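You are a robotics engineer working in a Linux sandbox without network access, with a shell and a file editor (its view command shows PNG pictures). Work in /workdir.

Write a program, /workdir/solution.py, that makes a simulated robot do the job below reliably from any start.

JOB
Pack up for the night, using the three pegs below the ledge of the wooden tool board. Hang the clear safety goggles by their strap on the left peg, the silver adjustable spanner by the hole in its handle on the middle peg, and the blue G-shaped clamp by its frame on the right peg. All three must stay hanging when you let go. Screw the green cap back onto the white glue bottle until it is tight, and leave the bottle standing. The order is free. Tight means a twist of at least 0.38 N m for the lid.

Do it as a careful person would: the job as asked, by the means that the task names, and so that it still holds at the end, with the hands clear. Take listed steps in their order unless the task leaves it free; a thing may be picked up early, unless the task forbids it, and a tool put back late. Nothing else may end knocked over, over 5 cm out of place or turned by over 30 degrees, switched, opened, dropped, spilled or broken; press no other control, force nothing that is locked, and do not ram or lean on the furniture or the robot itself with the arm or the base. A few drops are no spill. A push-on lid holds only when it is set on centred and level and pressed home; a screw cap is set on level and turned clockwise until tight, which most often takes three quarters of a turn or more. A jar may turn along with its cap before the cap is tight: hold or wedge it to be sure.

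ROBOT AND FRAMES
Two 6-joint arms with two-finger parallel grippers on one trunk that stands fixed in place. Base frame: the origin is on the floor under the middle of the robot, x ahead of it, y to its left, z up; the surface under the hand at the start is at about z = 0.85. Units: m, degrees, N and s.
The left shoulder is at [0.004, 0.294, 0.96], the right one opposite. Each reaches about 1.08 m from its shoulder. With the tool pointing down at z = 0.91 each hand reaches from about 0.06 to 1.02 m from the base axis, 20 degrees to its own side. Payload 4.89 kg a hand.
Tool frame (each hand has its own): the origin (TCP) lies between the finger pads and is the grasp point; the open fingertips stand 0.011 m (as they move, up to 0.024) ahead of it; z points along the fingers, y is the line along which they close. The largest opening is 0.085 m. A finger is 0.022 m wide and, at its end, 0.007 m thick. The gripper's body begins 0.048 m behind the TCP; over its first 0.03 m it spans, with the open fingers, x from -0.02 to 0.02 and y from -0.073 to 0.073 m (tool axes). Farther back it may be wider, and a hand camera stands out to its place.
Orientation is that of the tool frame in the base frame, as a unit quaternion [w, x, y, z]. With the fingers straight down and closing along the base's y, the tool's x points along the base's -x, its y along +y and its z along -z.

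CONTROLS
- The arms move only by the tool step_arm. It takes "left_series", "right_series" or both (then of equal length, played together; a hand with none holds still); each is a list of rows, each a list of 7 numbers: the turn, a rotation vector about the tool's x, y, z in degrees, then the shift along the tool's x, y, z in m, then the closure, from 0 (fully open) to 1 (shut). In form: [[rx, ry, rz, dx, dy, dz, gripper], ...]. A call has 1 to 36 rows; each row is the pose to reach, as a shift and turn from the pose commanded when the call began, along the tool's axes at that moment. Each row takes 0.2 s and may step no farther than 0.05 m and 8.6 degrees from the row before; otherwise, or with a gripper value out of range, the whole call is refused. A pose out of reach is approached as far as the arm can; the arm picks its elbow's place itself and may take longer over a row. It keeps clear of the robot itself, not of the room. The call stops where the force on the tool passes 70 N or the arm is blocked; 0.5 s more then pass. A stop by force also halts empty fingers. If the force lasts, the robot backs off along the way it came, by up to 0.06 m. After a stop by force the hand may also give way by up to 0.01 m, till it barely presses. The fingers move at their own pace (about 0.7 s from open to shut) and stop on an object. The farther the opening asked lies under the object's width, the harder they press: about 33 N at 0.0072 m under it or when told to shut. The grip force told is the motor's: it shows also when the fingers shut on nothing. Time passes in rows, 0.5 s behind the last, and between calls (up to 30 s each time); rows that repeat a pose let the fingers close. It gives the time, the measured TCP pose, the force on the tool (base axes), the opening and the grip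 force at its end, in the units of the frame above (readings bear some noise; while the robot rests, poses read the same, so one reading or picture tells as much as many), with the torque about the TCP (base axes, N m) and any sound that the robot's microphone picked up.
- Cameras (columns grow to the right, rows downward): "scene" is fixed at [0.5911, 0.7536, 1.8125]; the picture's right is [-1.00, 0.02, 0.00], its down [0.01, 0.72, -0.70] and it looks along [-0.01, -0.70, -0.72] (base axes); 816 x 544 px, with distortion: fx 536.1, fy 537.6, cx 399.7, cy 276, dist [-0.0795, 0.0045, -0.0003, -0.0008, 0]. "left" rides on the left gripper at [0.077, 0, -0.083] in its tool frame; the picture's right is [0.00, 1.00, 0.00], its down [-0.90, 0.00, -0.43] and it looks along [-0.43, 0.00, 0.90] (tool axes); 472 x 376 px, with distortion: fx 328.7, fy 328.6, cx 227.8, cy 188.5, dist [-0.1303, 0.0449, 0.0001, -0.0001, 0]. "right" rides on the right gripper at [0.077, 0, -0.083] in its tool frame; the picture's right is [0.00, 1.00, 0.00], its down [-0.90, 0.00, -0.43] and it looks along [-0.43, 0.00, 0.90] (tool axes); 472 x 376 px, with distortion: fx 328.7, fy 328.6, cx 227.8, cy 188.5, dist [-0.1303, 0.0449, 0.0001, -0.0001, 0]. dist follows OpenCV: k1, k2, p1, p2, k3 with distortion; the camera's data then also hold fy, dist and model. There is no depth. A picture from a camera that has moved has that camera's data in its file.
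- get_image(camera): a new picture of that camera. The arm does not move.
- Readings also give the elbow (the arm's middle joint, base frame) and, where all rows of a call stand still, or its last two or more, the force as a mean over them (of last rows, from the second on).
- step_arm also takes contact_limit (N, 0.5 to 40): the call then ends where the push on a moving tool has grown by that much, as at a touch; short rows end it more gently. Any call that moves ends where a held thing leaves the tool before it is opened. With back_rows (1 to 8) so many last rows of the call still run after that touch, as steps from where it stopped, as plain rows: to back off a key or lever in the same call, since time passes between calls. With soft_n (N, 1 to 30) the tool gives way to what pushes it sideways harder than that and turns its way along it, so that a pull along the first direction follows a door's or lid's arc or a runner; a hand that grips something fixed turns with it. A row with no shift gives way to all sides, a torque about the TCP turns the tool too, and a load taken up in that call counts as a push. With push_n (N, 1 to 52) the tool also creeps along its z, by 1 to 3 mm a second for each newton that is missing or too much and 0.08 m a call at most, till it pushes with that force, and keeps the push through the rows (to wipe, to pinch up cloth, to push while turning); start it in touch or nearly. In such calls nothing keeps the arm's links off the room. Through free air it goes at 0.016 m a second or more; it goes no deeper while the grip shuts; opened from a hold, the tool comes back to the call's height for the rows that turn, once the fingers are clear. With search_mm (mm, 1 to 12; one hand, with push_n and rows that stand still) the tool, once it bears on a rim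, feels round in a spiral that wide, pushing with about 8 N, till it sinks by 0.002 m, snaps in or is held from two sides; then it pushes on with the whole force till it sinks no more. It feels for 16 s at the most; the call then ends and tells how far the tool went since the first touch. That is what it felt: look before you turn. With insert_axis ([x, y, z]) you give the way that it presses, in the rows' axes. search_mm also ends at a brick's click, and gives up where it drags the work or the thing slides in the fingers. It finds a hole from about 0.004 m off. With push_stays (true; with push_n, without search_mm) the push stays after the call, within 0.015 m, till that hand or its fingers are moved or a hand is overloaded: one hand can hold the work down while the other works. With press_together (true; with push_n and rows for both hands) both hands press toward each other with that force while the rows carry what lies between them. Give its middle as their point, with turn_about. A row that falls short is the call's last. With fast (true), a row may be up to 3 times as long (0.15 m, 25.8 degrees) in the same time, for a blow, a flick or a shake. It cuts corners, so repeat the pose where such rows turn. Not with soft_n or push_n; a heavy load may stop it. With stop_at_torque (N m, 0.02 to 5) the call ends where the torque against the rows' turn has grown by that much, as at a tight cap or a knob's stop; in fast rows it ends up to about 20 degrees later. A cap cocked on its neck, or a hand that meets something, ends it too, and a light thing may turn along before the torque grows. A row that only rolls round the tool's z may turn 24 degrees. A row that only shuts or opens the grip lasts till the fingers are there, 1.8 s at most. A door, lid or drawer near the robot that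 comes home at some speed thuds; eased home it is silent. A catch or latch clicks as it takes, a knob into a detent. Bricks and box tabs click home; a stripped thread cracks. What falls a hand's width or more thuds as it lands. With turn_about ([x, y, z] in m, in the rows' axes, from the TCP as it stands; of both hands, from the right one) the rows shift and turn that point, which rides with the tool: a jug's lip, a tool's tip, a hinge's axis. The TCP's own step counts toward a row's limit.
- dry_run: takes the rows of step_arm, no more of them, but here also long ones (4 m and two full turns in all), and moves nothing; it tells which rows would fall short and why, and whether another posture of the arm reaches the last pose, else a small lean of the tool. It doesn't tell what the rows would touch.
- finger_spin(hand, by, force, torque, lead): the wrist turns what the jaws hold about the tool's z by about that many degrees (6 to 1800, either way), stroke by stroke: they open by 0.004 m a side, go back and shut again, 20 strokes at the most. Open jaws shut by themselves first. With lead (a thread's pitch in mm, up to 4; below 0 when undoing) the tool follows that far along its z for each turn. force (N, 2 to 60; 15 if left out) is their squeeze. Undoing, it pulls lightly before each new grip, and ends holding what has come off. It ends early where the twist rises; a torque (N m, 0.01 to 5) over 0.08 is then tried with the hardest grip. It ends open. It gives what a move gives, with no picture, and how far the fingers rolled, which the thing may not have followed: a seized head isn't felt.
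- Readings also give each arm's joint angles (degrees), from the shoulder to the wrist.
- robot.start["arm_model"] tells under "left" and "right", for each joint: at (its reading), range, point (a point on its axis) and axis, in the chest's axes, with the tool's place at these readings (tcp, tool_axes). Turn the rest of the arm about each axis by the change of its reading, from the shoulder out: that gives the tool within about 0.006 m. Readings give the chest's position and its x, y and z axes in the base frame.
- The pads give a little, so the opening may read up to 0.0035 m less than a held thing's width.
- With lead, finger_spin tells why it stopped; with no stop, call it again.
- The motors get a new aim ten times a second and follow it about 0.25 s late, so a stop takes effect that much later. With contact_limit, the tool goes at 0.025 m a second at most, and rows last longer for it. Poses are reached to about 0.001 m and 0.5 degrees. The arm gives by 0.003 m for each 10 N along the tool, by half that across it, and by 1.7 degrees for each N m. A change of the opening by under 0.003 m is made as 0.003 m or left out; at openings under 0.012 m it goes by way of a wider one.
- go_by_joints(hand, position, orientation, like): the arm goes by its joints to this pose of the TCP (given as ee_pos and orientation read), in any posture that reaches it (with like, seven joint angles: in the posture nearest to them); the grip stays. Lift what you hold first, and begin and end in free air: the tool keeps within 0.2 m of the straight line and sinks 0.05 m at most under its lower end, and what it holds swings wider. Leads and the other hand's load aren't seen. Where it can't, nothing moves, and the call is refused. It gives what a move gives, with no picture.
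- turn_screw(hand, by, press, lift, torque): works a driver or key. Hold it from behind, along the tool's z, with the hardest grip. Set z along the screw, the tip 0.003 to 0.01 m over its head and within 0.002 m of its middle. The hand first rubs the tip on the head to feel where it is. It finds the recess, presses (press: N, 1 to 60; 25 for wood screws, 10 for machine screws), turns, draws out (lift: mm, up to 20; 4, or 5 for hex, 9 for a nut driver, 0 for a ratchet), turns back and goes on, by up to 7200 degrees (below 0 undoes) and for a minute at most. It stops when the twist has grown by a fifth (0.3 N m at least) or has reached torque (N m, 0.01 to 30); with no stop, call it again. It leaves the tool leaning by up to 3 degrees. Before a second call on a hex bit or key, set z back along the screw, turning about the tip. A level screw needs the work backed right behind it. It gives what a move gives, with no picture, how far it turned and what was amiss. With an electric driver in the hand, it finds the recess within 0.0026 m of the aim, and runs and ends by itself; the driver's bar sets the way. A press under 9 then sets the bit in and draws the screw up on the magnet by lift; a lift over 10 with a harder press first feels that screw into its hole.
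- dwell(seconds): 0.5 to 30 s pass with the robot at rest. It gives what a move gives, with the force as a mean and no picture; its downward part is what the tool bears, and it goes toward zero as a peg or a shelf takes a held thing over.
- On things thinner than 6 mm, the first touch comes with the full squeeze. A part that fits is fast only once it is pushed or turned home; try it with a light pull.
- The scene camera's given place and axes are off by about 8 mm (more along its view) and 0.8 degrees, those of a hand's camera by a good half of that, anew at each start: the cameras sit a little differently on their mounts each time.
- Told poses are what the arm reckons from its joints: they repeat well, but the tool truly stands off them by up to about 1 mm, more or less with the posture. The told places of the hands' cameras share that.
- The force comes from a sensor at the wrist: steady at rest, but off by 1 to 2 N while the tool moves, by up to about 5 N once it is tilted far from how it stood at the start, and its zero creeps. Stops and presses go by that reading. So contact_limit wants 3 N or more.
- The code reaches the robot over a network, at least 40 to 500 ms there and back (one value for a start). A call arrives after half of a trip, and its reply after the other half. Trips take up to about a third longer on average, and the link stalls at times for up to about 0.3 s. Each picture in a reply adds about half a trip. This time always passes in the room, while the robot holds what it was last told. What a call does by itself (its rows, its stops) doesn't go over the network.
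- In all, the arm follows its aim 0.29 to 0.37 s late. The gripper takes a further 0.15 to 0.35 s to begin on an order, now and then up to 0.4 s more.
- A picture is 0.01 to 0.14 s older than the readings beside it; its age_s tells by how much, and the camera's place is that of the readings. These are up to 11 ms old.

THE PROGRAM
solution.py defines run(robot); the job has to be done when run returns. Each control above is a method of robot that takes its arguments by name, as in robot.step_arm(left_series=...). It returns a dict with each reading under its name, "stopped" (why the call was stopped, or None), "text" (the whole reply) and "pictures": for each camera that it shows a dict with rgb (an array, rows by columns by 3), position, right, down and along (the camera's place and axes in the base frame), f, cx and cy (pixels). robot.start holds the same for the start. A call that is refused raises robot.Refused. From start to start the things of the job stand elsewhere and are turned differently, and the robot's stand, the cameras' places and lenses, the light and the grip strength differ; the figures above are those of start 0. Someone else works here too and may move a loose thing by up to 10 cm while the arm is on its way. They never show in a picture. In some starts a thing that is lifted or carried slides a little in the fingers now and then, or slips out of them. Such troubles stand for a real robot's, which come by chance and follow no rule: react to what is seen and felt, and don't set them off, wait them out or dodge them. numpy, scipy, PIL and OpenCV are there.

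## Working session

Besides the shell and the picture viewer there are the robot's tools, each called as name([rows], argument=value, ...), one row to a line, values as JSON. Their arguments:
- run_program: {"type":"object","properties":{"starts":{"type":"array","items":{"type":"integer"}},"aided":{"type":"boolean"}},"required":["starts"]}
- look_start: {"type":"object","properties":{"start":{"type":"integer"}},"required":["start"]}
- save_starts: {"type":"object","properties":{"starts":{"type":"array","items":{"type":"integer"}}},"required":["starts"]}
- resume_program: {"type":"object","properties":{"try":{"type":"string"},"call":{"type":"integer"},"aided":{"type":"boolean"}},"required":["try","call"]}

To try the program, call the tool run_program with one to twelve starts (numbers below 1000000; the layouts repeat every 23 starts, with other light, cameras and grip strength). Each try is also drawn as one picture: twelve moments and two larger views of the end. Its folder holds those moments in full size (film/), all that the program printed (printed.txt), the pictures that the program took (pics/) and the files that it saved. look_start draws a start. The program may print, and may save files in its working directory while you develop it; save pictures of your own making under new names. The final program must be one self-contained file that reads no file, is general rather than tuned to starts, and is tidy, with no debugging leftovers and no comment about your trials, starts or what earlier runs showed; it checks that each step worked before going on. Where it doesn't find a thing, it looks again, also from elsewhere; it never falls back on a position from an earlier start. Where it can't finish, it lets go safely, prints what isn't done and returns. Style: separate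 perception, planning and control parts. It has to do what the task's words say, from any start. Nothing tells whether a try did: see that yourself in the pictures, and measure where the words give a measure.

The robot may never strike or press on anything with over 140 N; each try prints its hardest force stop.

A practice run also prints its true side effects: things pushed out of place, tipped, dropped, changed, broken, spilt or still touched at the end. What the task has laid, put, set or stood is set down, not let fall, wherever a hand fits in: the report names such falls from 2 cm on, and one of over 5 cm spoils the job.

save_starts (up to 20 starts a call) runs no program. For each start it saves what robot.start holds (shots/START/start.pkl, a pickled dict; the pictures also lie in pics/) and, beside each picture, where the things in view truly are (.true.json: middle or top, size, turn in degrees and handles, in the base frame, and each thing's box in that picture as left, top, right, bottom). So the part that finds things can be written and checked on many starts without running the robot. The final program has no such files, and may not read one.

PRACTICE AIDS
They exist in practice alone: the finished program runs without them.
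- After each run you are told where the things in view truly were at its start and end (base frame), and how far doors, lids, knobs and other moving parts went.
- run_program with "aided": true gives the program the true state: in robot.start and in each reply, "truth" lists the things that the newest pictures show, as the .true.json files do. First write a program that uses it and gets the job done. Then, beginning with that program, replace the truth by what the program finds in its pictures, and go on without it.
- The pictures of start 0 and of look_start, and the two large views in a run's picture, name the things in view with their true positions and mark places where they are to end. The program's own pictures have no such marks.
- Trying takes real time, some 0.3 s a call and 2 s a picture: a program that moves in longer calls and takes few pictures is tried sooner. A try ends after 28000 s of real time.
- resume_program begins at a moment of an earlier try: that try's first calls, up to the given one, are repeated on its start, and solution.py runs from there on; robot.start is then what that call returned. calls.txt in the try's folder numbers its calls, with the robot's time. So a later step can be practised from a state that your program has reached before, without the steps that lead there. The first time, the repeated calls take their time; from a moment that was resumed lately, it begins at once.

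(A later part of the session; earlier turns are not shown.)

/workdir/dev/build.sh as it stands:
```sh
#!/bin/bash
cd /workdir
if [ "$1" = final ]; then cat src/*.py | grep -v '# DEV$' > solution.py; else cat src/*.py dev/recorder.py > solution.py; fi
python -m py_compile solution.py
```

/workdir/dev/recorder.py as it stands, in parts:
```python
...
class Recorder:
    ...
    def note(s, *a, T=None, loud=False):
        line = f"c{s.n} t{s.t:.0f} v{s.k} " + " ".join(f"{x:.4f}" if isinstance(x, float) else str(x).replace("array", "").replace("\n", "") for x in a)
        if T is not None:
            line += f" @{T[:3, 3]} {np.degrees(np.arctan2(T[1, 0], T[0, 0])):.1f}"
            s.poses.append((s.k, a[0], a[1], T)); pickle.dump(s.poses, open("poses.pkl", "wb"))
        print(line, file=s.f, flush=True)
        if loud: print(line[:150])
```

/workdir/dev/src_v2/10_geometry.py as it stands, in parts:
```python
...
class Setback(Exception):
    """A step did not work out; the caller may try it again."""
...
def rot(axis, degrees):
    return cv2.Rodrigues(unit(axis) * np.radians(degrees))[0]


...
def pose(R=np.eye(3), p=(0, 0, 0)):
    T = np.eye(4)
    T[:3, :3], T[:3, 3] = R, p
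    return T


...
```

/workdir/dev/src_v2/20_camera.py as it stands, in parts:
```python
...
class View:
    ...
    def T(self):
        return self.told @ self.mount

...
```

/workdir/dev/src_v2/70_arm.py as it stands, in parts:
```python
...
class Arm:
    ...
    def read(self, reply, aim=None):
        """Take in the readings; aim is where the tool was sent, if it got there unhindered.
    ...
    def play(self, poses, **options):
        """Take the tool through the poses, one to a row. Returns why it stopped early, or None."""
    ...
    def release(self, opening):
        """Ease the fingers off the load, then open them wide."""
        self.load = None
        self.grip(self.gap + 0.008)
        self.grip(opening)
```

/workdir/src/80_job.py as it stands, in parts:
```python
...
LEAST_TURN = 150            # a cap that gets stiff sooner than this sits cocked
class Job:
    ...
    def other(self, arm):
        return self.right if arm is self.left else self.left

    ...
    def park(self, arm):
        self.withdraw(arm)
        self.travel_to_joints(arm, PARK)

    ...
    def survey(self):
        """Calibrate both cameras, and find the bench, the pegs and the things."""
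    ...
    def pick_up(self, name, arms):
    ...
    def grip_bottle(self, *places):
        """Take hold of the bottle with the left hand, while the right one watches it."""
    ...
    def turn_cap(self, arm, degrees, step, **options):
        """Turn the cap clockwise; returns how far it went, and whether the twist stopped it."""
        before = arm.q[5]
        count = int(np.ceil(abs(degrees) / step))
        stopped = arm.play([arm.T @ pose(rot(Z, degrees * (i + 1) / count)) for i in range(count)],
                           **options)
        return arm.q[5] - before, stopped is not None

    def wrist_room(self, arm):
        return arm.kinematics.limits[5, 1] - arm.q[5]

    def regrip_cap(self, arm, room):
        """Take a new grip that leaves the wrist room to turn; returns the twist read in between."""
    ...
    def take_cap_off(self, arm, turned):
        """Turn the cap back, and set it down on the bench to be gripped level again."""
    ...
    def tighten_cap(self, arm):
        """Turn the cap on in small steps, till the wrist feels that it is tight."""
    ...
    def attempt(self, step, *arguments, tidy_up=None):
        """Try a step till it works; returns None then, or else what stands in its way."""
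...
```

```bash
cd /workdir && cat src/70_arm.py && sed -n 1,140p src/80_job.py
```

```text
# ======================================================================================
# Control: one arm
# ======================================================================================

@dataclass
class Load:
    """A thing in the fingers."""

    shape: Shape
    grasp: np.ndarray           # the tool's pose in the thing's frame
    source: np.ndarray          # the thing's pose where it was taken from


class Arm:
    """Moves one arm and its fingers, and reads its sensors."""

    def __init__(self, robot, hand):
        self.robot, self.hand = robot, hand
        self.kinematics = Kinematics(robot.start, hand)
        self.mount = np.eye(4)
        self.bias = np.zeros(3)     # from the told pose to the one that the pictures are placed by
        self.opening = OPEN
        self.load = None
        self.read(robot.start)

    def read(self, reply, aim=None):
        """Take in the readings; aim is where the tool was sent, if it got there unhindered.

        The joints stop a little off their aim, each time differently, and rows count from the
        aim. So over short moves the tool's pose T is kept as a running mean of the readings.
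        """
        w, *xyz = reply[f"{self.hand}_orientation"]
        self.sensed = pose(Rotation.from_quat([*xyz, w]).as_matrix(),
                           reply[f"{self.hand}_ee_pos"] + self.bias)
        short = aim is not None and is_near(self.T, aim, 0.15, 20)
        if short and is_near(aim, self.sensed, 0.0015, 0.5):
            self.readings = min(self.readings + 1, 4)
            self.T = between(aim, self.sensed, 1 / self.readings)
        else:
            self.readings, self.T = 1, self.sensed
        self.q = np.array(reply[f"{self.hand}_joint angles"])[Kinematics.MOVING]
        self.moment = np.array(reply[f"{self.hand}_moment"])
        self.gap = reply[f"{self.hand}_finger_gap"]

    def look(self):
        view = View(self.robot.get_image(camera=self.hand)["pictures"][self.hand], self.mount)
        change = view.tool[:3, 3] - self.sensed[:3, 3]
        self.bias, self.T, self.sensed = self.bias + change, shifted(self.T, change), view.tool
        self.robot.keep(view, self)  # DEV
        return view

    def wait(self, seconds):
        self.read(self.robot.dwell(seconds=seconds))

    def carried(self):
        """The room that the hand and its load take, in the tool's frame."""
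        balls = hand_balls(self.gap)
        return np.r_[balls, placed(inverse(self.load.grasp), self.load.shape.balls)] \
            if self.load else balls

    def balls(self):
        return np.concatenate(self.kinematics.balls(self.q, self.carried()))

    def has_lost_load(self):
        return self.load is not None and self.gap < self.opening + 0.0012

    def play(self, poses, **options):
        """Take the tool through the poses, one to a row. Returns why it stopped early, or None."""
        while poses:
            rows = []
            for T in poses[:36]:
                step = inverse(self.T) @ T
                turn = np.degrees(rotvec(step[:3, :3]))
                if np.linalg.norm(turn) > 165:
                    break
                rows.append([*turn.tolist(), *step[:3, 3].tolist(), float(1 - self.opening / OPEN)])
            aim, poses = poses[len(rows) - 1], poses[len(rows):]
            reply = self.robot.step_arm(**{f"{self.hand}_series": rows}, **options)
            self.read(reply, None if reply["stopped"] or "push_n" in options else aim)
            if self.has_lost_load():
                raise Slip(f"the {self.load.shape.name} slipped out of the fingers")
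            if reply["stopped"]:
                if not options:
                    raise Setback(f"the {self.hand} arm was {reply['stopped']}")
                return reply["stopped"]
        return None

    def move(self, *stops, step=0.03):
        """Go in straight lines through the stops."""
        ends = [self.T, *stops]
        self.play([T for A, B in zip(ends, stops) for T in straight(A, B, step, 7.5)])

    def feel(self, goal, force=4.0, step=0.001):
        """Go slowly towards the goal; tells whether something was touched on the way."""
        return self.play(straight(self.T, goal, step, 2), contact_limit=force) is not None

    def follow(self, path):
        """Go along joint angles that lie close together."""
        poses, rows = [self.kinematics.forward(q) for q in path], [self.T]
        for here, further in zip(poses, poses[1:]):
            if len(straight(rows[-1], further, 0.04, 7.5)) > 1:
                rows.append(here)
        rows.append(poses[-1])
        self.play([T for A, B in zip(rows, rows[1:]) for T in straight(A, B, 0.045, 8)])
        if np.abs(self.q - path[-1]).max() > 15:
            raise Setback(f"the {self.hand} arm did not get where it was sent")

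    def grip(self, opening):
        self.opening = float(np.clip(opening, 0, OPEN))
        self.play([self.T])

    def take(self, load, opening=0.0):
        self.grip(opening)
        least, most = HANDLING[load.shape.name].widths
        if not least < self.gap < most:
            raise Setback(f"the fingers missed the {load.shape.name}")
        self.load = load

    def release(self, opening):
        """Ease the fingers off the load, then open them wide."""
        self.load = None
        self.grip(self.gap + 0.008)
        self.grip(opening)


# ======================================================================================
# Control: the job
# ======================================================================================

BENCH_GUESS = 0.85
ATTEMPTS = 10
TIGHT, TWIST_AIMED_AT = 0.42, 0.52          # N m; tight is 0.38, and the reading has some noise
SHAPES = {shape.name: shape for shape in (BOTTLE, CAP, GOGGLES, SPANNER, CLAMP)}
# The score of locate() from which a sighting counts as the thing.
LEAST_MATCH = {"bottle": 0.8, "cap": 1.15, "goggles": 0.75, "spanner": 0.92, "clamp": 0.92}
LEAST_OUTLINE = 0.52        # the share of its outline that shows a thing to be in a place
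LEAST_HANGING = 0.35        # likewise before the plain board
THREAD_DEPTH = 0.0095       # how far the cap goes over the neck before the thread bears it
LEAST_TURN = 150            # a cap that gets stiff sooner than this sits cocked


class Job:
    def __init__(self, robot):
        self.robot = robot  # DEV
        self.refused = robot.Refused
        self.arms = [Arm(robot, hand) for hand in HANDS]
        self.left, self.right = self.arms
        # A step that is tried again is tried a little differently.
        self.view_offsets = itertools.cycle(0.025 * np.array([0 * X, Y, Z - Y, X, Z - X]))
        self.aim_offsets = itertools.cycle(0.0006 * np.array([0 * X, 0 * X, X, Y, -X, -Y]))
        self.room = None
        self.lost = {}          # where the things were last known to be that have gone missing
        self.sources = {}       # where on the bare bench the things were last picked up
        self.missed = set()     # the things that the last grasp failed on
        self.cap_on = None      # the tool's pose on the cap, once that sits on the neck

    def other(self, arm):
        return self.right if arm is self.left else self.left

    def nearer_first(self, point):
        return self.arms if point[1] > 0 else self.arms[::-1]

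    # ---- getting about ----------------------------------------------------------------

    def obstacles(self, arm, but=()):
        return np.r_[self.room.balls(but), self.other(arm).balls()]

    def travel_to_joints(self, arm, goal):
        if np.abs(arm.q - goal).max() > 1:
            arm.follow(plan_route(arm.kinematics, arm.q, goal, arm.carried(),
                                  self.obstacles(arm), self.room))

    def travel(self, arm, T):
        goal = arm.kinematics.reach(T, slack=2)     # a pose may be a little off the planned one
        if goal is None:
            raise Setback(f"a pose is out of the {arm.hand} arm's reach")
        self.travel_to_joints(arm, goal)
        arm.move(T)

    def withdraw(self, arm):
        """Bring the hand straight back from the board, or straight up from the bench."""
        ahead = self.room.before_pegs(arm.T[:3, 3])
        if ahead < STAND_OFF - 0.01 and arm.T[2, 2] > -0.7:
            arm.move(shifted(arm.T, (STAND_OFF - ahead) * self.room.pegs[1][:3, 2]), step=0.01)
        elif arm.T[2, 3] < self.room.bench_z + TRAVEL_HEIGHT - 0.03:
            arm.move(self.room.over(arm.T, TRAVEL_HEIGHT), step=0.02)

    def park(self, arm):
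        self.withdraw(arm)
        self.travel_to_joints(arm, PARK)

    def engage(self, arm):
        """Give one arm the bench to itself."""
        self.park(self.other(arm))

    # ---- looking ----------------------------------------------------------------------

    def views_from(self, arm, poses, offset):
        """A view from each of the poses that the arm reaches; they lie high above everything."""
        views = []
        for T in poses:
            goal = arm.kinematics.reach(shifted(T, offset))
            if goal is not None:
                arm.follow(joint_path([arm.q, goal]))
                views.append(arm.look())
        return views

    def survey(self):
        """Calibrate both cameras, and find the bench, the pegs and the things."""
        board_views, bench_views, heights = [], [], []
        offset = next(self.view_offsets)
        self.right.follow(joint_path([self.right.q, PARK]))
        for arm, side in zip(self.arms, (1, -1)):
            board, bench = (self.views_from(arm, poses, offset)
                            for poses in survey_poses(side, BENCH_GUESS))
            arm.follow(joint_path([arm.q, PARK]))
            arm.mount, marks = calibrate(bench, BENCH_GUESS)
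            for view in board + bench:
                view.mount = arm.mount
            board_views += board
            bench_views += bench
            heights.extend(marks)
            self.robot.note("mount", arm.hand, arm.mount[:3, 3], np.median(marks), len(marks))  # DEV
        if len(heights) < 50:
            raise Setback("the top of the bench is not to be seen")
        self.room = Room(np.median(heights), find_pegs(board_views))
        self.robot.note("pegs", [p[:3, 3] for p in self.room.pegs])  # DEV
        for name in SHAPES:
            self.recognise(name, bench_views, (0.15, -0.65), (0.7, 0.55))

    def recognise(self, name, views, low, high):
        """Note where the views show a thing between two corners; tells whether they do."""
        shape, bench_z = SHAPES[name], self.room.bench_z
        sighting = locate(views, shape, bench_z, low, high)
        self.robot.note("found", name, sighting.score, sighting.shape.flipped, T=sighting.T)  # DEV
        if name in self.sources and (name in self.missed or sighting.score < LEAST_MATCH[name]):
            # It has been in the air, and may have fallen on something.
            for height in (0.01, 0.03, 0.05):
                higher = locate(views, shape, bench_z + height, low, high, measure_propped)
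                self.robot.note("higher", name, higher.score, self.room.is_propped(higher), higher.T[:3, 2], T=higher.T)  # DEV
                if self.room.is_propped(higher) and higher.score > sighting.score:
                    sighting = higher
        if sighting.score > LEAST_MATCH[name]:
            self.room.things[name] = sighting
        return sighting.score > LEAST_MATCH[name]

    def view_from_above(self, arms, point, height):
        """A view down on a point, by the first of the arms that can get there."""
        for arm in arms:
            upright = arm.T[2, 2] < -0.9
            own = [np.degrees(np.arctan2(arm.T[1, 0], arm.T[0, 0]))] if upright else []
            for yaw in own + [180, 135, 225]:
                goal = arm.kinematics.reach(looking_down(point, height, yaw))
                if goal is not None:
                    self.engage(arm)
                    self.withdraw(arm)
                    self.travel_to_joints(arm, goal)
                    return arm.look()
        return None

    def look_for(self, name):
        """Find a thing anew: round where it was, and failing that all over the bench."""
        if name in self.room.things:
```

```bash
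cd /workdir && sed -n 140,666p src/80_job.py
```

```text
        if name in self.room.things:
            self.lost[name] = self.room.things[name].middle
        around = self.lost.get(name)
        areas = [] if around is None else [(around[:2] - 0.22, around[:2] + 0.22, [
            around[:2] + offset for offset in ((0.07, 0.06), (-0.07, 0.0), (0.03, -0.08))])]
        back = self.room.pegs[1][0, 3]
        for near, far in ((back - 0.78, back - 0.35), (back - 0.45, back + 0.05)):
            areas.append(((near, -0.7), (far, 0.65), [
                (near + depth, y) for y in (0.4, 0.15, -0.15, -0.4) for depth in (0.12, 0.27)]))
        for low, high, spots in areas:
            offset = next(self.view_offsets)
            views = [self.view_from_above(self.nearer_first(spot if len(spots) > 3 else around),
                                          np.r_[spot, self.room.bench_z] + offset, 0.44)
                     for spot in spots]
            if any(views) and self.recognise(name, [view for view in views if view], low, high):
                return
        self.room.things.pop(name, None)
        raise Setback(f"there is no sign of the {name}")

    def still_there(self, name, view):
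        """Measure a thing afresh in a view; tells whether it is about where it was."""
        before = self.room.things[name]
        now = measure_on_bench([view], before)
        self.robot.note("still", name, now.score, np.linalg.norm(now.middle - before.middle), T=now.T)  # DEV
        if now.score < LEAST_OUTLINE or np.linalg.norm(now.middle - before.middle) > 0.012:
            return False
        self.room.things[name] = now
        return True

    def check_bottle(self, arms):
        """Make sure where the bottle stands: it is tall, and easily knocked over."""
        for _ in range(3):
            if "bottle" in self.room.things:
                neck = apply(self.room.things["bottle"].T, [0, 0, NECK_HEIGHT])
                view = self.view_from_above(arms, neck, 0.21)
                if view and self.still_there("bottle", view):
                    return
            self.look_for("bottle")
        raise Setback("the bottle's neck is not to be seen")

    # ---- picking up and putting back --------------------------------------------------

    def choose_grasp(self, name, arms):
        """The arm for a thing, with the clearance and the grasp that plan_pick gives it."""
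        sighting, peg, plans = self.room.things[name], self.room.pegs[HANDLING[name].peg], []
        for arm in arms:
            plan = plan_pick(arm.kinematics, arm.mount, sighting, self.room)
            if plan and (name == "cap"
                         or plan_hang(arm.kinematics, peg, sighting.shape, plan[2]) is not None):
                plans.append((arm, *plan))
                if plan[0] > PICK_MARGIN and np.allclose(plan[1], plan[2]):
                    return plans[-1]
        if not plans:
            raise Setback(f"neither hand can get at the {name}")
        return max(plans, key=lambda plan: plan[1])

    def come_down_to(self, name, arms):
        """Bring the open fingers to just above a thing, wherever it is by now."""
        confirmed = False       # it was doubted once, and a new search found it in the same place
        for _ in range(ATTEMPTS):
            if name not in self.room.things:
                self.look_for(name)
            arm, margin, coming, grasp = self.choose_grasp(name, arms)
            bottle, hand = self.room.things.get("bottle"), self.room.things[name].T @ coming
            if bottle is None or apart(bottle.balls, placed(hand, hand_balls(OPEN))) < 0.12:
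                self.check_bottle([arm, self.other(arm)])
                arm, margin, coming, grasp = self.choose_grasp(name, arms)
            self.engage(arm)
            self.robot.note("plan", name, arm.hand, margin, np.allclose(coming, grasp))  # DEV
            T = self.room.things[name].T @ coming
            if margin < PICK_MARGIN and self.make_room(name, T, margin):
                continue
            arm.opening = HANDLING[name].opening
            self.travel(arm, self.room.over(T, TRAVEL_HEIGHT))
            for height in (0.11, 0.03, None):
                if not self.still_there(name, arm.look()) and not confirmed:
                    break
                if height is None:
                    return arm, coming, grasp
                arm.move(shifted(self.room.things[name].T @ coming, height * Z), step=0.02)
            doubted = self.room.things[name]
            self.withdraw(arm)
            self.look_for(name)
            confirmed = np.linalg.norm(self.room.things[name].middle - doubted.middle) < 0.006
        raise Setback(f"each look shows the {name} in another place")

    def make_room(self, name, T, margin):
        """Set the bottle aside if it is in the way of a grasp at T; tells whether it was."""
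        turns = range(0, 91, 15) if SHAPES[name].round else [0]
        blocked = np.concatenate([placed(shifted(T @ pose(rot(Z, turn)), lift * Z),
                                         hand_balls(HANDLING[name].opening))
                                  for turn in turns for lift in (0, 0.03, 0.06)])
        bottle = self.room.things["bottle"]
        if apart(blocked, bottle.balls) < PICK_MARGIN + 0.002:
            self.move_bottle(plan_bottle_place(self.room, blocked))
            return True
        if margin < 0:
            raise Setback(f"there is no room for the fingers round the {name}")
        return False

    def pick_up(self, name, arms):
        if name in self.missed:
            self.look_for(name)
        arm, coming, grasp = self.come_down_to(name, arms)
        self.missed.add(name)       # till the fingers have it
        sighting, how = self.room.things[name], HANDLING[name]
        T, propped = sighting.T @ coming, self.room.is_propped(sighting)
        touched = arm.feel(shifted(T, 0.004 * Z), step=0.003) or arm.feel(shifted(T, -0.006 * Z))
        self.robot.note("touch", name, touched, propped, arm.T[:3, 3] - T[:3, 3])  # DEV
        if not (touched or propped) or arm.T[2, 3] > T[2, 3] + 0.006:
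            self.room.barred.append(T)
            raise Setback(f"the fingers did not get down round the {name}")
        # The fingertips reach further as they shut; they are to end up just clear of the bench.
        rise = fingertips(np.mean(how.widths)) - fingertips(how.opening) + how.ground_gap
        T = shifted(T, (arm.T[2, 3] + rise - T[2, 3]) * Z)
        arm.move(T)
        if sighting.shape.round:
            # Shutting twice, a quarter turn apart, puts the cap on the tool's axis.
            arm.grip(2 * CAP_RADIUS - 0.001)
            arm.grip(how.opening)
            arm.move(T @ QUARTER_TURN)
            grasp = grasp @ QUARTER_TURN
        grasp = shifted(grasp, rise * Z)
        arm.take(Load(sighting.shape, grasp,
                      self.sources[name] if propped else arm.T @ inverse(grasp)))
        self.robot.note("took", name, arm.gap, self.robot.last[arm.hand + "_grip_force"])  # DEV
        del self.room.things[name]
        self.missed.remove(name)
        self.sources[name] = arm.load.source
        arm.move(shifted(arm.T, 0.03 * Z), step=0.008)
        arm.move(self.room.over(arm.T, CARRY_HEIGHT), step=0.025)
        if self.room.before_pegs(arm.T[:3, 3]) < STAND_OFF + 0.1:
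            arm.move(shifted(arm.T, 0.12 * self.room.pegs[1][:3, 2]))
        if propped:             # only a grasp on the bare bench is exact
            self.put_back(arm)
            return self.pick_up(name, arms)
        return arm

    def put_back(self, arm):
        """Set the load down on the bench again, by touch: it may hang askew in the fingers."""
        load, name = arm.load, arm.load.shape.name
        self.withdraw(arm)
        place = plan_put_down(load.shape, load.source, self.room)
        T = place @ load.grasp
        self.travel(arm, self.room.over(T, CARRY_HEIGHT))
        arm.move(shifted(T, 0.12 * Z))
        arm.feel(shifted(T, -0.004 * Z), step=0.002)
        arm.release(HANDLING[name].opening)
        self.room.things[name] = Sighting(load.shape, place)
        self.withdraw(arm)

    # ---- hanging ----------------------------------------------------------------------

    def check_load(self, arm):
        """See how the load lies in the fingers by now; returns the view."""
        view = arm.look()
        grasp, share = measure_in_hand(view, arm.load.shape, arm.load.grasp)
        D = inverse(arm.load.grasp) @ grasp  # DEV
        self.robot.note("inhand", arm.load.shape.name, share, D[:3, 3], np.degrees(rotvec(D[:3, :3])), arm.gap, T=view.tool @ inverse(grasp))  # DEV
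        if share < LEAST_OUTLINE:
            self.put_back(arm)
            raise Setback("the load does not lie in the fingers as it should")
        arm.load.grasp = grasp
        return view

    def plan_for_load(self, arm):
        load = arm.load
        peg = self.room.pegs[HANDLING[load.shape.name].peg]
        hung = plan_hang(arm.kinematics, peg, load.shape, load.grasp, arm.q[5])
        if hung is None:
            self.put_back(arm)
            raise Setback("the peg is out of reach with this grasp")
        return peg, hung

    def bring_to_peg(self, arm):
        """Carry the load to before its peg; returns the peg, and the pose to hang it in."""
        for _ in range(2):
            peg, hung = self.plan_for_load(arm)
            self.robot.note("hang", arm.load.shape.name, arm.hand, np.degrees(rotvec((inverse(peg) @ hung)[:3, :3])), arm.kinematics.reach(hung @ arm.load.grasp))  # DEV
            self.travel(arm, before_peg(peg, arm.load.shape, hung) @ arm.load.grasp)
            before = arm.load.grasp
            self.check_load(arm)
            if gap_between(before, arm.load.grasp)[1] < 2:
                break
        return peg, hung

    def hang(self, name):
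        """Hang a thing on its peg, and see that it stays."""
        how = HANDLING[name]
        arm = next((arm for arm in self.arms if arm.load), None)
        arm = arm or self.pick_up(name, self.nearer_first(self.room.pegs[how.peg][:3, 3]))
        shape = arm.load.shape
        peg, hung = self.bring_to_peg(arm)
        try:
            if name == "spanner":
                hung = self.thread_spanner(arm, peg, hung)
            else:
                self.pass_over_peg(arm, peg, hung)
            hung = self.lower_onto_peg(arm, peg, hung)
        except Slip:
            # With the peg through it by then, the thing may hang all the same.
            if gap_between(arm.T @ inverse(arm.load.grasp), hung)[0] > 0.045:
                raise
        arm.release(how.opening + 0.01)
        arm.move(arm.T @ pose(p=[0, 0, -0.045]), step=0.006)
        arm.move(shifted(arm.T, 0.15 * peg[:3, 2] - 0.01 * Z))
        self.check_hanging(arm, shape, hung, peg)

    def pass_over_peg(self, arm, peg, hung):
        """Pass a wide opening over the peg."""
        shape, grasp = arm.load.shape, arm.load.grasp
        T = hung @ pose(p=-entry_point(shape)) @ grasp
        arm.move(shifted(T, (HANDLING[shape.name].depth + 0.03) * peg[:3, 2]), step=0.02)
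        self.check_load(arm)
        T = hung @ pose(p=-entry_point(shape)) @ arm.load.grasp
        arm.move(shifted(T, (HANDLING[shape.name].depth + 0.02) * peg[:3, 2]), step=0.01)
        if arm.feel(T, step=0.002) and gap_between(arm.T, T)[0] > 0.01:
            raise Setback(f"the {shape.name} met something on the way onto the peg")
        arm.move(shifted(arm.T, hung[:3, :3] @ (entry_point(shape) * [0.6, 1, 1])), step=0.004)

    def thread_spanner(self, arm, peg, hung):
        """Thread the spanner's hole, which is hardly wider than the peg; returns its pose there."""
        depth, out = HANDLING["spanner"].depth, peg[:3, 2]
        views = []
        for side in (1, -1):
            beside = shifted(hung, (depth + 0.03) * out + 0.028 * side * peg[:3, 1])
            arm.move(beside @ arm.load.grasp)
            views.append(self.check_load(arm))
        tip = measure_peg(views, peg) @ pose(p=next(self.aim_offsets))
        self.robot.note("thread", tip[:3, 3] - peg[:3, 3])  # DEV
        grasp = arm.load.grasp
        on_tip = pose(hung[:3, :3], tip[:3, 3]) @ grasp
        start = shifted(on_tip, 0.011 * out)
        arm.move(start, step=0.012)
        before = arm.look()
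        self.robot.note("miss", apply(inverse(tip), (arm.sensed @ inverse(grasp))[:3, 3])[:2], arm.readings)  # DEV
        for deep, step in ((0.004, 0.001), (depth, 0.002)):
            goal = shifted(on_tip, -deep * out)
            for _ in range(3):          # a mere graze of the peg stops the hand, too
                if not arm.feel(goal, force=5.0, step=step):
                    break
                self.robot.note("graze", gap_between(arm.T, goal)[0])  # DEV
            # A peg that misses the hole takes little force to swing the spanner in the fingers.
            unmoved = spanner_unmoved(before, arm.look(), grasp, deep)
            self.robot.note("went", deep - gap_between(arm.T, goal)[0], 0.0 if unmoved else 0.009, apply(inverse(tip), (arm.sensed @ inverse(grasp))[:3, 3]))  # DEV
            if not unmoved or gap_between(arm.T, goal)[0] > 0.003 + 0.4 * deep:
                arm.move(start, step=0.003)
                self.withdraw(arm)
                self.check_load(arm)
                self.put_back(arm)
                raise Setback("the spanner's hole did not go onto the peg")
        return arm.T @ inverse(grasp)

    def lower_onto_peg(self, arm, peg, hung):
        """Lower the load till the peg bears it; returns its pose there."""
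        start = arm.T
        if not arm.feel(shifted(hung @ arm.load.grasp, -0.012 * peg[:3, 0]), force=3.0):
            arm.move(start, step=0.005)
            raise Setback(f"the peg did not take the {arm.load.shape.name}")
        self.robot.note("lowered", arm.load.shape.name, apply(inverse(peg), (arm.T @ inverse(arm.load.grasp))[:3, 3]))  # DEV
        return arm.T @ inverse(arm.load.grasp)

    def check_hanging(self, arm, shape, hung, peg):
        """See that a thing that was let go at the pose hung is still there."""
        natural = pose(peg[:3, :3] @ rot(Y, -PEG_RISE) @ rot(Z, natural_roll(shape)), hung[:3, 3])
        for sideways in (0, 0.04, -0.08):
            arm.move(shifted(arm.T, sideways * peg[:3, 1]))
            arm.wait(1.5)
            T, share = measure_hanging(arm.look(), shape, natural)
            self.robot.note("hanging", shape.name, share, apply(inverse(peg), T[:3, 3]), T=T)  # DEV
            if share > LEAST_HANGING and gap_between(T, hung)[0] < 0.025:
                return
        self.lost[shape.name] = peg[:3, 3] + 0.1 * peg[:3, 2]
        raise Setback(f"the {shape.name} did not stay on the peg")

    # ---- the bottle and its cap -------------------------------------------------------

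    def grip_bottle(self, *places):
        """Take hold of the bottle with the left hand, while the right one watches it."""
        holder, watcher = self.left, self.right
        for _ in range(3):
            self.check_bottle([watcher])
            bottle = self.room.things["bottle"]
            before, hold = plan_bottle_hold(holder.kinematics, [bottle.T[:3, 3], *places],
                                            self.obstacles(holder, ["bottle"]), self.room)
            self.robot.note("hold", holder.kinematics.reach(hold))  # DEV
            holder.opening = OPEN
            self.travel(holder, before)
            if not self.still_there("bottle", watcher.look()):
                continue
            hold = shifted(hold, self.room.things["bottle"].T[:3, 3] - bottle.T[:3, 3])
            bottle = self.room.things["bottle"]
            if holder.feel(hold, step=0.004) or not self.still_there("bottle", watcher.look()):
                holder.move(before, step=0.01)
                continue
            holder.grip(0.064)
            holder.take(Load(BOTTLE, inverse(bottle.T) @ holder.T, bottle.T), 0.05)
            self.robot.note("took", "bottle", holder.gap)  # DEV
            del self.room.things["bottle"]
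            return
        raise Setback("each look shows the bottle in another place")

    def let_go_of_bottle(self):
        holder = self.left
        T = holder.T @ inverse(holder.load.grasp)
        self.room.things["bottle"] = Sighting(BOTTLE, pose(p=[*T[:2, 3], self.room.bench_z]))
        holder.release(OPEN)
        holder.move(shifted(holder.T, -0.085 * unit(holder.T[:3, 2] * [1, 1, 0])), step=0.008)
        self.engage(holder)
        self.park(holder)

    def move_bottle(self, place):
        holder = self.left
        self.grip_bottle(place)
        self.engage(holder)
        there = shifted(holder.T, (place - holder.load.source[:3, 3]) * [1, 1, 0])
        self.robot.note("aside", there[:3, 3] - holder.T[:3, 3])  # DEV
        holder.move(shifted(holder.T, 0.006 * Z), shifted(there, 0.006 * Z), step=0.003)
        holder.feel(shifted(there, -0.004 * Z), force=3.0, step=0.0007)
        self.let_go_of_bottle()

    def find_neck(self, arm):
        """The middle of the held bottle's mouth, seen from opposite sides so that errors cancel."""
        bottle = Sighting(BOTTLE, self.left.load.source)
        above = bottle.T[:3, 3] + (NECK_HEIGHT + 0.075) * Z
        last = arm.kinematics.limits[5, 0] + 10
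        q = arm.kinematics.reach(frame(-Z, -X, above))
        yaw = 180 + q[5] - last
        found = []
        for turn in (180, 0):
            self.travel(arm, frame(-Z, heading(yaw - turn), above))
            seen = measure_on_bench([arm.look()], bottle)
            self.robot.note("neck", seen.score, T=seen.T)  # DEV
            if seen.score < LEAST_OUTLINE:
                raise Setback("the bottle's neck is not to be seen")
            found.append(apply(seen.T, [0, 0, NECK_HEIGHT]))
        return np.mean(found, 0)

    def seat_cap(self, arm, neck):
        """Set the cap down over the neck; tells whether it came to rest on the thread."""
        load = arm.load
        on_rim = frame(-Z, arm.T[:3, 0], neck + load.grasp[2, 3] * Z)
        arm.move(shifted(on_rim, 0.012 * Z), step=0.015)
        arm.move(shifted(on_rim, 0.011 * Z))
        if not arm.feel(shifted(on_rim, -0.034 * Z), force=5.0):
            return False
        self.robot.note("seat", arm.T[:3, 3] - on_rim[:3, 3])  # DEV
        seated = shifted(on_rim, -THREAD_DEPTH * Z)
        if gap_between(arm.T, seated)[0] > 0.0025:
            arm.play([arm.T] * 2, push_n=8, search_mm=6)
            self.robot.note("searched", arm.T[:3, 3] - on_rim[:3, 3])  # DEV
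        if arm.T[2, 3] > seated[2, 3] + 0.003:
            return False
        if gap_between(arm.T, seated)[0] > 0.0025:
            # The cap had slid in the fingers: grip it anew, in line with the neck.
            arm.release(HANDLING["cap"].opening)
            self.cap_on = seated
            arm.move(seated, step=0.003)
            arm.take(load)
        return True

    def turn_cap(self, arm, degrees, step, **options):
        """Turn the cap clockwise; returns how far it went, and whether the twist stopped it."""
        before = arm.q[5]
        count = int(np.ceil(abs(degrees) / step))
        stopped = arm.play([arm.T @ pose(rot(Z, degrees * (i + 1) / count)) for i in range(count)],
                           **options)
        return arm.q[5] - before, stopped is not None

    def wrist_room(self, arm):
        return arm.kinematics.limits[5, 1] - arm.q[5]

    def regrip_cap(self, arm, room):
        """Take a new grip that leaves the wrist room to turn; returns the twist read in between."""
        load = arm.load
        arm.release(0.042)
        self.turn_cap(arm, min(self.wrist_room(arm) - room, 0), 20)
        idle = arm.moment[2]
        arm.take(load)
        return idle

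    def put_cap_on(self, arm):
        """Set the cap on the held bottle, and run it down the thread till it gets stiff."""
        if not arm.load:
            self.pick_up("cap", [arm])
        if not self.left.load:
            self.grip_bottle()
        if not self.seat_cap(arm, self.find_neck(arm)):
            self.take_cap_off(arm, 0)
            raise Setback("the cap would not go over the neck")
        self.cap_on = arm.T
        turned, stiff = 0, False
        while not stiff and turned < 1200:
            if self.wrist_room(arm) < 30:
                self.regrip_cap(arm, 300)
            went, stiff = self.turn_cap(arm, min(self.wrist_room(arm) - 3, 160), 8,
                                        push_n=6, stop_at_torque=0.2)
            turned += went
            self.robot.note("turned", turned, stiff, arm.T[:3, 3] - self.cap_on[:3, 3])  # DEV
        if turned < LEAST_TURN or not stiff:
            self.take_cap_off(arm, turned if stiff else 0)
            raise Setback("the cap does not run down the thread")
        self.cap_on = arm.T

    def take_cap_off(self, arm, turned):
        """Turn the cap back, and set it down on the bench to be gripped level again."""
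        self.turn_cap(arm, -turned - 5, 8)
        if arm.feel(shifted(arm.T, 0.025 * Z), force=8.0):
            raise Setback("the cap is stuck on the neck")
        self.cap_on = None
        self.withdraw(arm)
        self.let_go_of_bottle()
        self.put_back(arm)

    def take_cap_again(self, arm):
        """Grip the cap where it sits on the neck."""
        T, self.cap_on = self.cap_on, None
        T = frame(-Z, -X, T[:3, 3])
        arm.opening = HANDLING["cap"].opening
        self.travel(arm, shifted(T, 0.07 * Z))
        arm.feel(T, step=0.003)
        self.lost["cap"] = T[:3, 3]
        arm.take(Load(CAP, grasps(CAP, arm.mount)[0], T))
        self.cap_on = T

    def tighten_cap(self, arm):
        """Turn the cap on in small steps, till the wrist feels that it is tight."""
        idle, twist = self.regrip_cap(arm, 65), 0
        for _ in range(20):
            self.turn_cap(arm, 3, 3)
            twist = max(twist, arm.moment[2] - idle)
            self.robot.note("twist", arm.moment[2] - idle)  # DEV
            if twist > TWIST_AIMED_AT:
                break
        self.turn_cap(arm, -1.5, 2)
        self.robot.note("eased", arm.moment[2] - idle)  # DEV
        if twist < TIGHT:
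            raise Setback("the cap does not get tight")
        print(f"The cap is tightened to {twist:.2f} N m.")

    def close_bottle(self):
        """Screw the cap onto the bottle, which the other hand holds, till it is tight."""
        arm = self.right
        if self.cap_on is None:
            self.put_cap_on(arm)
        elif self.left.load:
            self.take_cap_again(arm)
        if arm.load:
            self.tighten_cap(arm)
            arm.release(HANDLING["cap"].opening)
            self.withdraw(arm)
            self.let_go_of_bottle()
        self.check_closed(arm)

    def check_closed(self, arm):
        """See that the bottle stands, with the cap on it."""
        bottle = self.room.things["bottle"].T[:3, 3]
        cap = Sighting(CAP, pose(p=bottle + CLOSED_HEIGHT * Z - CAP_HEIGHT * Z))
        view = self.view_from_above([arm], cap.T[:3, 3], 0.21)
        self.robot.note("closed", view and measure_on_bench([view], cap).score)  # DEV
        if view and measure_on_bench([view], cap).score < LEAST_OUTLINE:
            self.cap_on = None
            raise Setback("the bottle does not stand with the cap on")

    # ---- the whole --------------------------------------------------------------------

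    def recover(self):
        """After a setback: forget a load that is gone, and bring the hands into free air."""
        for arm in self.arms[::-1]:
            name = arm.load.shape.name if arm.load else None
            if arm.has_lost_load():
                self.lost[name] = (arm.T @ inverse(arm.load.grasp))[:3, 3]
                arm.load = None
            elif name == "bottle":
                if self.cap_on is None:
                    self.let_go_of_bottle()
                continue
            elif name == "cap" and self.cap_on is not None:
                arm.load = None
            if not arm.load:
                arm.grip(max(arm.gap + 0.015, 0.04))
            self.withdraw(arm)

    def empty_hands(self):
        """Set down whatever is still held."""
        if self.left.load and self.left.load.shape is BOTTLE:
            self.let_go_of_bottle()
        for arm in self.arms:
            if arm.load:
                self.put_back(arm)

    def attempt(self, step, *arguments, tidy_up=None):
        """Try a step till it works; returns None then, or else what stands in its way."""
        for count in range(ATTEMPTS):
            try:
                if count and tidy_up:
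                    tidy_up()
                return step(*arguments)
            except (Setback, self.refused, ValueError, LookupError, cv2.error) as setback:
                reason = str(setback)
                print(f"Setback: {reason}.")
                self.robot.note("SETBACK", reason)  # DEV
        return reason

    def carry_out(self):
        """Do the job; returns what is left undone, and why."""
        reason = self.attempt(self.survey)
        if reason:
            return [f"nothing is hung and the bottle is open: {reason}"]
        steps = [(f"hanging the {name}", self.hang, name)
                 for name in ("goggles", "spanner", "clamp")]
        undone = []
        for what, *step in steps + [("closing the bottle", self.close_bottle)]:
            reason = self.attempt(*step, tidy_up=self.recover)
            if reason:
                undone.append(f"{what}: {reason}")
                self.attempt(self.recover)
                self.attempt(self.empty_hands, tidy_up=self.recover)
        for arm in self.arms:
            self.attempt(self.park, arm)
        return undone


def run(robot):
    robot = Recorder(robot)  # DEV
    undone = Job(robot).carry_out()
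    print("Not done: " + "; ".join(undone) if undone else "Done.")
```

```bash
cd /workdir && cat > solution.py <<'EOF'
def run(robot):
    s = robot.start
    print({k: s[k] for k in s if k.startswith("right_")})
    g = 1 - 0.042 / 0.085
    for name, extra in [("pure", (0, 0, 0))] + [(f"shift {d}", (0, 0, d)) for d in (0.0001, 0.0003, 0.0005, 0.0008, 0.0011, 0.002)] \
            + [(f"tilt {a}", (a, 0, 0)) for a in (0.1, 0.3, 0.5, 0.8, 1.2, 2)]:
        try:
            robot.step_arm(right_series=[[extra[0], 0, -20, 0, 0, -extra[2], g]])
            robot.step_arm(right_series=[[0, 0, 20, 0, 0, 0, g]])
            robot.step_arm(right_series=[[-extra[0], 0, 0, 0, 0, extra[2], g]])
            print(name, "ok")
        except robot.Refused as e:
            print(name, "refused:", e)
EOF
```

```text
(no output)
```

resume_program(try="047_start2067", call=192)

```text
start 2067: the program ran to its end; ended at 483 s after 37 calls; force stops 0; side effects: glue bottle is still touched; picture: runs/048_start2067/film.png
truly, at the start (base frame, m): g clamp middle [0.388, -0.282, 0.863], turned -163.0 degrees; adjustable spanner middle [0.453, 0.034, 0.858], turned 1.0 degrees; safety goggles middle [0.417, 0.253, 0.887], turned 87.0 degrees; glue bottle middle [0.497, -0.099, 0.934], turned 40.0 degrees
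truly, at the end (base frame, m): g clamp middle [1.058, -0.206, 1.154], turned -104.0 degrees; adjustable spanner middle [1.045, 0.052, 1.132], turned 169.0 degrees; safety goggles middle [1.052, 0.3, 1.151], turned -96.0 degrees; glue bottle middle [0.499, -0.1, 0.934], turned 41.0 degrees; lid middle [0.499, -0.1, 1.015], turned 175.0 degrees; walnut board middle [0.65, -0.14, 0.861], turned -82.0 degrees; middle bench drawer middle [0.529, -0.075, 0.695], slid to 0.0 (shut 0.0, open 0.36); ash board middle [0.65, 0.13, 0.86], turned -96.0 degrees; felt polishing block middle [0.8, -0.02, 0.871], turned -57.0 degrees; oak rail middle [0.62, -0.4, 0.865], turned -97.0 degrees; oil dish middle [0.82, -0.17, 0.873], turned -90.0 degrees; glue brush middle [0.72, -0.38, 0.857], turned -90.0 degrees; sanding block middle [0.78, 0.15, 0.865], turned -73.0 degrees; glue pot middle [0.8, -0.34, 0.873], turned -90.0 degrees
truly, parts that move: right dowel slides from 0 (shut) to 14 (open) mm: 0 at the start, 0 to 0 on the way, 0 at the end; left dowel slides from 0 (shut) to 14 (open) mm: 0 at the start, 0 to 0 on the way, 0 at the end; drill stop button slides from 0 (shut) to 4 (open) mm: -0 at the start, -0 to -0 on the way, -0 at the end; middle bench drawer slides from 0 (shut) to 360 (open) mm: 0 at the start, 0 to 0 on the way, 0 at the end; left bench drawer slides from 0 (shut) to 360 (open) mm: 0 at the start, 0 to 0 on the way, 0 at the end; drill feed lever turns from 0 (shut) to 100 (open) degrees: -0 at the start, -0 to -0 on the way, -0 at the end; drill guard turns from 0 (shut) to 100 (open) degrees: 0 at the start, 0 to 0 on the way, 0 at the end; right bench drawer slides from 0 (shut) to 360 (open) mm: 0 at the start, 0 to 0 on the way, 0 at the end
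{'right_ee_pos': [0.4992, -0.1008, 1.0198], 'right_orientation': [-0.001, -0.142, 0.99, 0.002], 'right_ft_force': [-0.2, 0.3, -0.3], 'right_mean force': [-0.17, 0.37, -0.22], 'right_moment': [-0.04, -0.04, 0.04], 'right_finger_gap': 0.0568, 'right_grip_force': 0.1, 'right_joint angles': [21.6, 7.2, 0.0, 100.6, 107.8, 89.8, 5.3], 'right_elbow': [0.1069, -0.3938, 1.382]}
pure ok
shift 0.0001 ok
shift 0.0003 ok
shift 0.0005 ok
shift 0.0008 ok
shift 0.0011 ok
shift 0.002 refused: row 1 steps farther than a row can; nothing moved
tilt 0.1 ok
tilt 0.3 ok
tilt 0.5 ok
tilt 0.8 ok
tilt 1.2 ok
tilt 2 ok
```

```bash
cd /workdir && cp dev/final_v3.py solution.py
```

```text
(no output)
```

```bash
cd /workdir && python3 - <<'EOF'
p='src/70_arm.py'; s=open(p).read()
old='''    def follow(self, path):
'''
new='''    def roll(self, degrees, step, **options):
        """Turn about the tool's axis; tells whether the turn was stopped early."""
        calls = int(np.ceil(abs(degrees) / 160))
        for _ in range(calls):
            # Only a pure roll may have long rows, so each call counts from its own start.
            rows = int(np.ceil(abs(degrees) / calls / step))
            turns = np.linspace(0, degrees / calls, rows + 1)[1:]
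            if self.play([self.T @ pose(rot(Z, turn)) for turn in turns], **options):
                return True
        return False

    def follow(self, path):
'''
assert s.count(old)==1; s=s.replace(old,new); open(p,'w').write(s)

p='src/80_job.py'; s=open(p).read()
def rep(old,new):
    global s
    assert s.count(old)==1,(old,s.count(old)); s=s.replace(old,new)
rep('''        self.cap_on = None      # the tool's pose on the cap, once that sits on the neck
''','''        self.cap_on = None      # the tool's pose on the cap, once that sits on the neck
        self.cap_turned = 0     # how far it has been turned since
        self.cap_stiff = False  # whether it has got stiff by that
''')
rep('''    def turn_cap(self, arm, degrees, step, **options):
        """Turn the cap clockwise; returns how far it went, and whether the twist stopped it."""
        before = arm.q[5]
        count = int(np.ceil(abs(degrees) / step))
        stopped = arm.play([arm.T @ pose(rot(Z, degrees * (i + 1) / count)) for i in range(count)],
                           **options)
        return arm.q[5] - before, stopped is not None

''','')
rep('''        self.turn_cap(arm, min(self.wrist_room(arm) - room, 0), 20)
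''','''        arm.roll(min(self.wrist_room(arm) - room, 0), 20)
''')
rep('''        """Set the cap on the held bottle, and run it down the thread till it gets stiff."""
        if not arm.load:
            self.pick_up("cap", [arm])
        if not self.left.load:
            self.grip_bottle()
''','''        """Take the cap and the bottle, and set the one on the other."""
        self.cap_turned, self.cap_stiff = 0, False
        if not arm.load:
            self.pick_up("cap", [arm])
        if not self.left.load:
            self.grip_bottle()
''')
rep('''        self.cap_on = arm.T
        turned, stiff = 0, False
        while not stiff and turned < 1200:
            if self.wrist_room(arm) < 30:
                self.regrip_cap(arm, 300)
            went, stiff = self.turn_cap(arm, min(self.wrist_room(arm) - 3, 160), 8,
                                        push_n=6, stop_at_torque=0.2)
            turned += went
            self.robot.note("turned", turned, stiff, arm.T[:3, 3] - self.cap_on[:3, 3])  # DEV
        if turned < LEAST_TURN or not stiff:
            self.take_cap_off(arm, turned if stiff else 0)
''','''        self.cap_on = arm.T

    def run_cap_down(self, arm):
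        """Turn the cap down the thread till it gets stiff."""
        while not self.cap_stiff and self.cap_turned < 1200:
            if self.wrist_room(arm) < 30:
                self.regrip_cap(arm, 300)
            before = arm.q[5]
            self.cap_stiff = arm.roll(min(self.wrist_room(arm) - 3, 160), 8,
                                      push_n=6, stop_at_torque=0.2)
            self.cap_turned += arm.q[5] - before
            self.robot.note("turned", self.cap_turned, self.cap_stiff, arm.T[:3, 3] - self.cap_on[:3, 3])  # DEV
        if self.cap_turned < LEAST_TURN or not self.cap_stiff:
            self.take_cap_off(arm, self.cap_turned if self.cap_stiff else 0)
''')
rep('''        self.turn_cap(arm, -turned - 5, 8)
''','''        arm.roll(-turned - 5, 8)
''')
rep('''            self.turn_cap(arm, 3, 3)
''','''            arm.roll(3, 3)
''')
rep('''        self.turn_cap(arm, -1.5, 2)
''','''        arm.roll(-1.5, 2)
''')
rep('''        if arm.load:
            self.tighten_cap(arm)
''','''        if arm.load:
            self.run_cap_down(arm)
            self.tighten_cap(arm)
''')
open(p,'w').write(s)
EOF
grep -n "turn_cap" src/*.py; cat dev/recorder.py; dev/build.sh
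cat >> solution.py <<'EOF'


def run(robot):
    robot = Recorder(robot)
    job = Job(robot)
    plain, state = job.regrip_cap, {"n": 0}
    def faulty(arm, room):
        state["n"] += 1
        if state["n"] == 1:
            arm.release(0.042)
            arm.roll(-160, 20)
            raise Setback("staged interruption")
        return plain(arm, room)
    job.regrip_cap = faulty
    job.survey()
    print(job.attempt(job.close_bottle, tidy_up=job.recover))
    for arm in job.arms:
        job.park(arm)
EOF
python -m py_compile solution.py
```

```text
import pickle, time
np.set_printoptions(precision=4, suppress=True, linewidth=250)
class Recorder:
    NAMES = ("safety goggles", "adjustable spanner", "g clamp", "glue bottle", "lid")
    def __init__(s, robot):
        s.r = robot; s.start = robot.start; s.Refused = robot.Refused; s.n = 0; s.k = 0; s.t = 0; s.f = open("log.txt", "w"); s.known = {}; s.poses = []; s.t0 = time.time()
        s.see(robot.start)
    def see(s, r):
        s.t = r.get("time_s", s.t)
        for o in r.get("truth") or []:
            if o["name"] in s.NAMES and not (o["name"] == "lid" and o["centre"][0] > 0.85 and o["centre"][2] > 1.0):
                v = np.r_[np.array(o["centre"]) * 1000, o["yaw"], o["tilt"]]
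                if o["name"] not in s.known or np.abs(v - s.known[o["name"]]).max() > 2.5:
                    s.known[o["name"]] = v; s.note("   truth", o["name"], v)
    def __getattr__(s, name):
        def call(**kw):
            r = getattr(s.r, name)(**kw); s.n += 1; s.see(r); s.last = r
            if name == "get_image": s.pic = r
            if r.get("stopped") and "changed by as much" not in r["stopped"]: s.note("   stopped", r["stopped"][:150])
            for k in r:
                if "sound" in k or "heard" in k: s.note("   sound", r[k])
            return r
        return call
    def keep(s, view, arm):
        s.k += 1
        p = dict(s.pic["pictures"][arm.hand]); p["png"] = cv2.imencode(".png", p.pop("rgb"))[1]
        pickle.dump(dict(picture=p, mount=arm.mount, hand=arm.hand, truth=s.pic.get("truth"), gap=arm.gap), open(f"v{s.k:03d}.pkl", "wb"))
    def note(s, *a, T=None, loud=False):
        line = f"c{s.n} t{s.t:.0f} v{s.k} " + " ".join(f"{x:.4f}" if isinstance(x, float) else str(x).replace("array", "").replace("\n", "") for x in a)
        if T is not None:
            line += f" @{T[:3, 3]} {np.degrees(np.arctan2(T[1, 0], T[0, 0])):.1f}"
            s.poses.append((s.k, a[0], a[1], T)); pickle.dump(s.poses, open("poses.pkl", "wb"))
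        print(line, file=s.f, flush=True)
        if loud: print(line[:150])
```

run_program(starts=[2067,1899], aided=true)

```text
start 2067: the program ran to its end; ended at 272 s after 108 calls; force stops 0; side effects: none; picture: runs/049_start2067/film.png
truly, at the start (base frame, m): g clamp middle [0.388, -0.282, 0.863], turned -163.0 degrees; adjustable spanner middle [0.453, 0.034, 0.858], turned 1.0 degrees; safety goggles middle [0.417, 0.253, 0.887], turned 87.0 degrees; glue bottle middle [0.497, -0.099, 0.934], turned 40.0 degrees
truly, at the end (base frame, m): g clamp middle [0.388, -0.282, 0.863], turned -163.0 degrees; adjustable spanner middle [0.453, 0.034, 0.858], turned 1.0 degrees; safety goggles middle [0.417, 0.253, 0.887], turned 87.0 degrees; glue bottle middle [0.499, -0.1, 0.934], turned 41.0 degrees; lid middle [0.499, -0.1, 1.014], turned -125.0 degrees; right dowel middle [0.67, 0.36, 0.898], slid to 0.0 (shut 0.0, open 0.014); oak rail middle [0.62, -0.4, 0.865], turned -97.0 degrees; left dowel middle [0.67, 0.5, 0.898], slid to 0.0 (shut 0.0, open 0.014); dowelled rail middle [0.67, 0.43, 0.87], turned -90.0 degrees; ash offcut middle [0.365, 0.59, 0.862], turned -60.0 degrees; walnut offcut middle [0.43, 0.62, 0.862], turned -90.0 degrees; drill stop button middle [0.684, 0.784, 1.325], slid to -0.0 (shut 0.0, open 0.004); glue brush middle [0.72, -0.38, 0.857], turned -90.0 degrees; wood shaving middle [0.59, -0.6, 0.852], turned -128.0 degrees
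truly, parts that move: right dowel slides from 0 (shut) to 14 (open) mm: 0 at the start, 0 to 0 on the way, 0 at the end; left dowel slides from 0 (shut) to 14 (open) mm: 0 at the start, 0 to 0 on the way, 0 at the end; drill stop button slides from 0 (shut) to 4 (open) mm: -0 at the start, -0 to -0 on the way, -0 at the end; middle bench drawer slides from 0 (shut) to 360 (open) mm: 0 at the start, 0 to 0 on the way, 0 at the end
Setback: staged interruption.
The cap is tightened to 0.56 N m.
None

start 1899: the program ran to its end; ended at 295 s after 114 calls; force stops 0; side effects: none; picture: runs/049_start1899/film.png
truly, at the start (base frame, m): g clamp middle [0.421, -0.412, 0.863], turned 122.0 degrees; right peg top [1.01, -0.3, 1.229], turned -90.0 degrees; adjustable spanner middle [0.447, -0.078, 0.858], turned -90.0 degrees; middle peg top [1.01, -0.05, 1.229], turned -90.0 degrees; safety goggles middle [0.4, 0.249, 0.887], turned -20.0 degrees; left peg top [1.01, 0.2, 1.229], turned -90.0 degrees; glue bottle middle [0.337, -0.08, 0.934], turned 56.0 degrees; lid middle [0.33, -0.25, 0.858], turned -90.0 degrees
truly, at the end (base frame, m): g clamp middle [0.421, -0.412, 0.863], turned 122.0 degrees; right peg top [1.01, -0.3, 1.229], turned -90.0 degrees; adjustable spanner middle [0.447, -0.078, 0.858], turned -90.0 degrees; middle peg top [1.01, -0.05, 1.229], turned -90.0 degrees; safety goggles middle [0.4, 0.249, 0.887], turned -20.0 degrees; left peg top [1.01, 0.2, 1.229], turned -90.0 degrees; glue bottle middle [0.338, -0.082, 0.934], turned 55.0 degrees; drill guard middle [0.652, 0.702, 1.189], turned to 0.0 degrees (shut 0.0, open 100.0); drill feed lever middle [0.724, 0.622, 1.376], turned to -0.0 degrees (shut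 0.0, open 100.0); drill quill middle [0.7, 0.7, 1.284], slid to -0.0 (shut 0.0, open 0.06); drill chuck middle [0.7, 0.7, 1.192], turned to 0.0 degrees (shut 0.0, open 360.0); right dowel middle [0.62, 0.26, 0.898], slid to 0.0 (shut 0.0, open 0.014); oak rail middle [0.57, -0.5, 0.865], turned -97.0 degrees; dowelled rail middle [0.62, 0.33, 0.87], turned -90.0 degrees; walnut offcut middle [0.38, 0.52, 0.862], turned -90.0 degrees; lid middle [0.338, -0.082, 1.014], turned 10.0 degrees
truly, parts that move: right dowel slides from 0 (shut) to 14 (open) mm: 0 at the start, 0 to 0 on the way, 0 at the end; left dowel slides from 0 (shut) to 14 (open) mm: 0 at the start, 0 to 0 on the way, 0 at the end; drill guard turns from 0 (shut) to 100 (open) degrees: 0 at the start, 0 to 0 on the way, 0 at the end; drill feed lever turns from 0 (shut) to 100 (open) degrees: -0 at the start, -0 to -0 on the way, -0 at the end; drill chuck turns from 0 (shut) to 360 (open) degrees: 0 at the start, 0 to 0 on the way, 0 at the end; drill quill slides from 0 (shut) to 60 (open) mm: -0 at the start, -0 to -0 on the way, -0 at the end; middle bench drawer slides from 0 (shut) to 360 (open) mm: 0 at the start, 0 to 0 on the way, 0 at the end
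Setback: staged interruption.
The cap is tightened to 0.57 N m.
None
```

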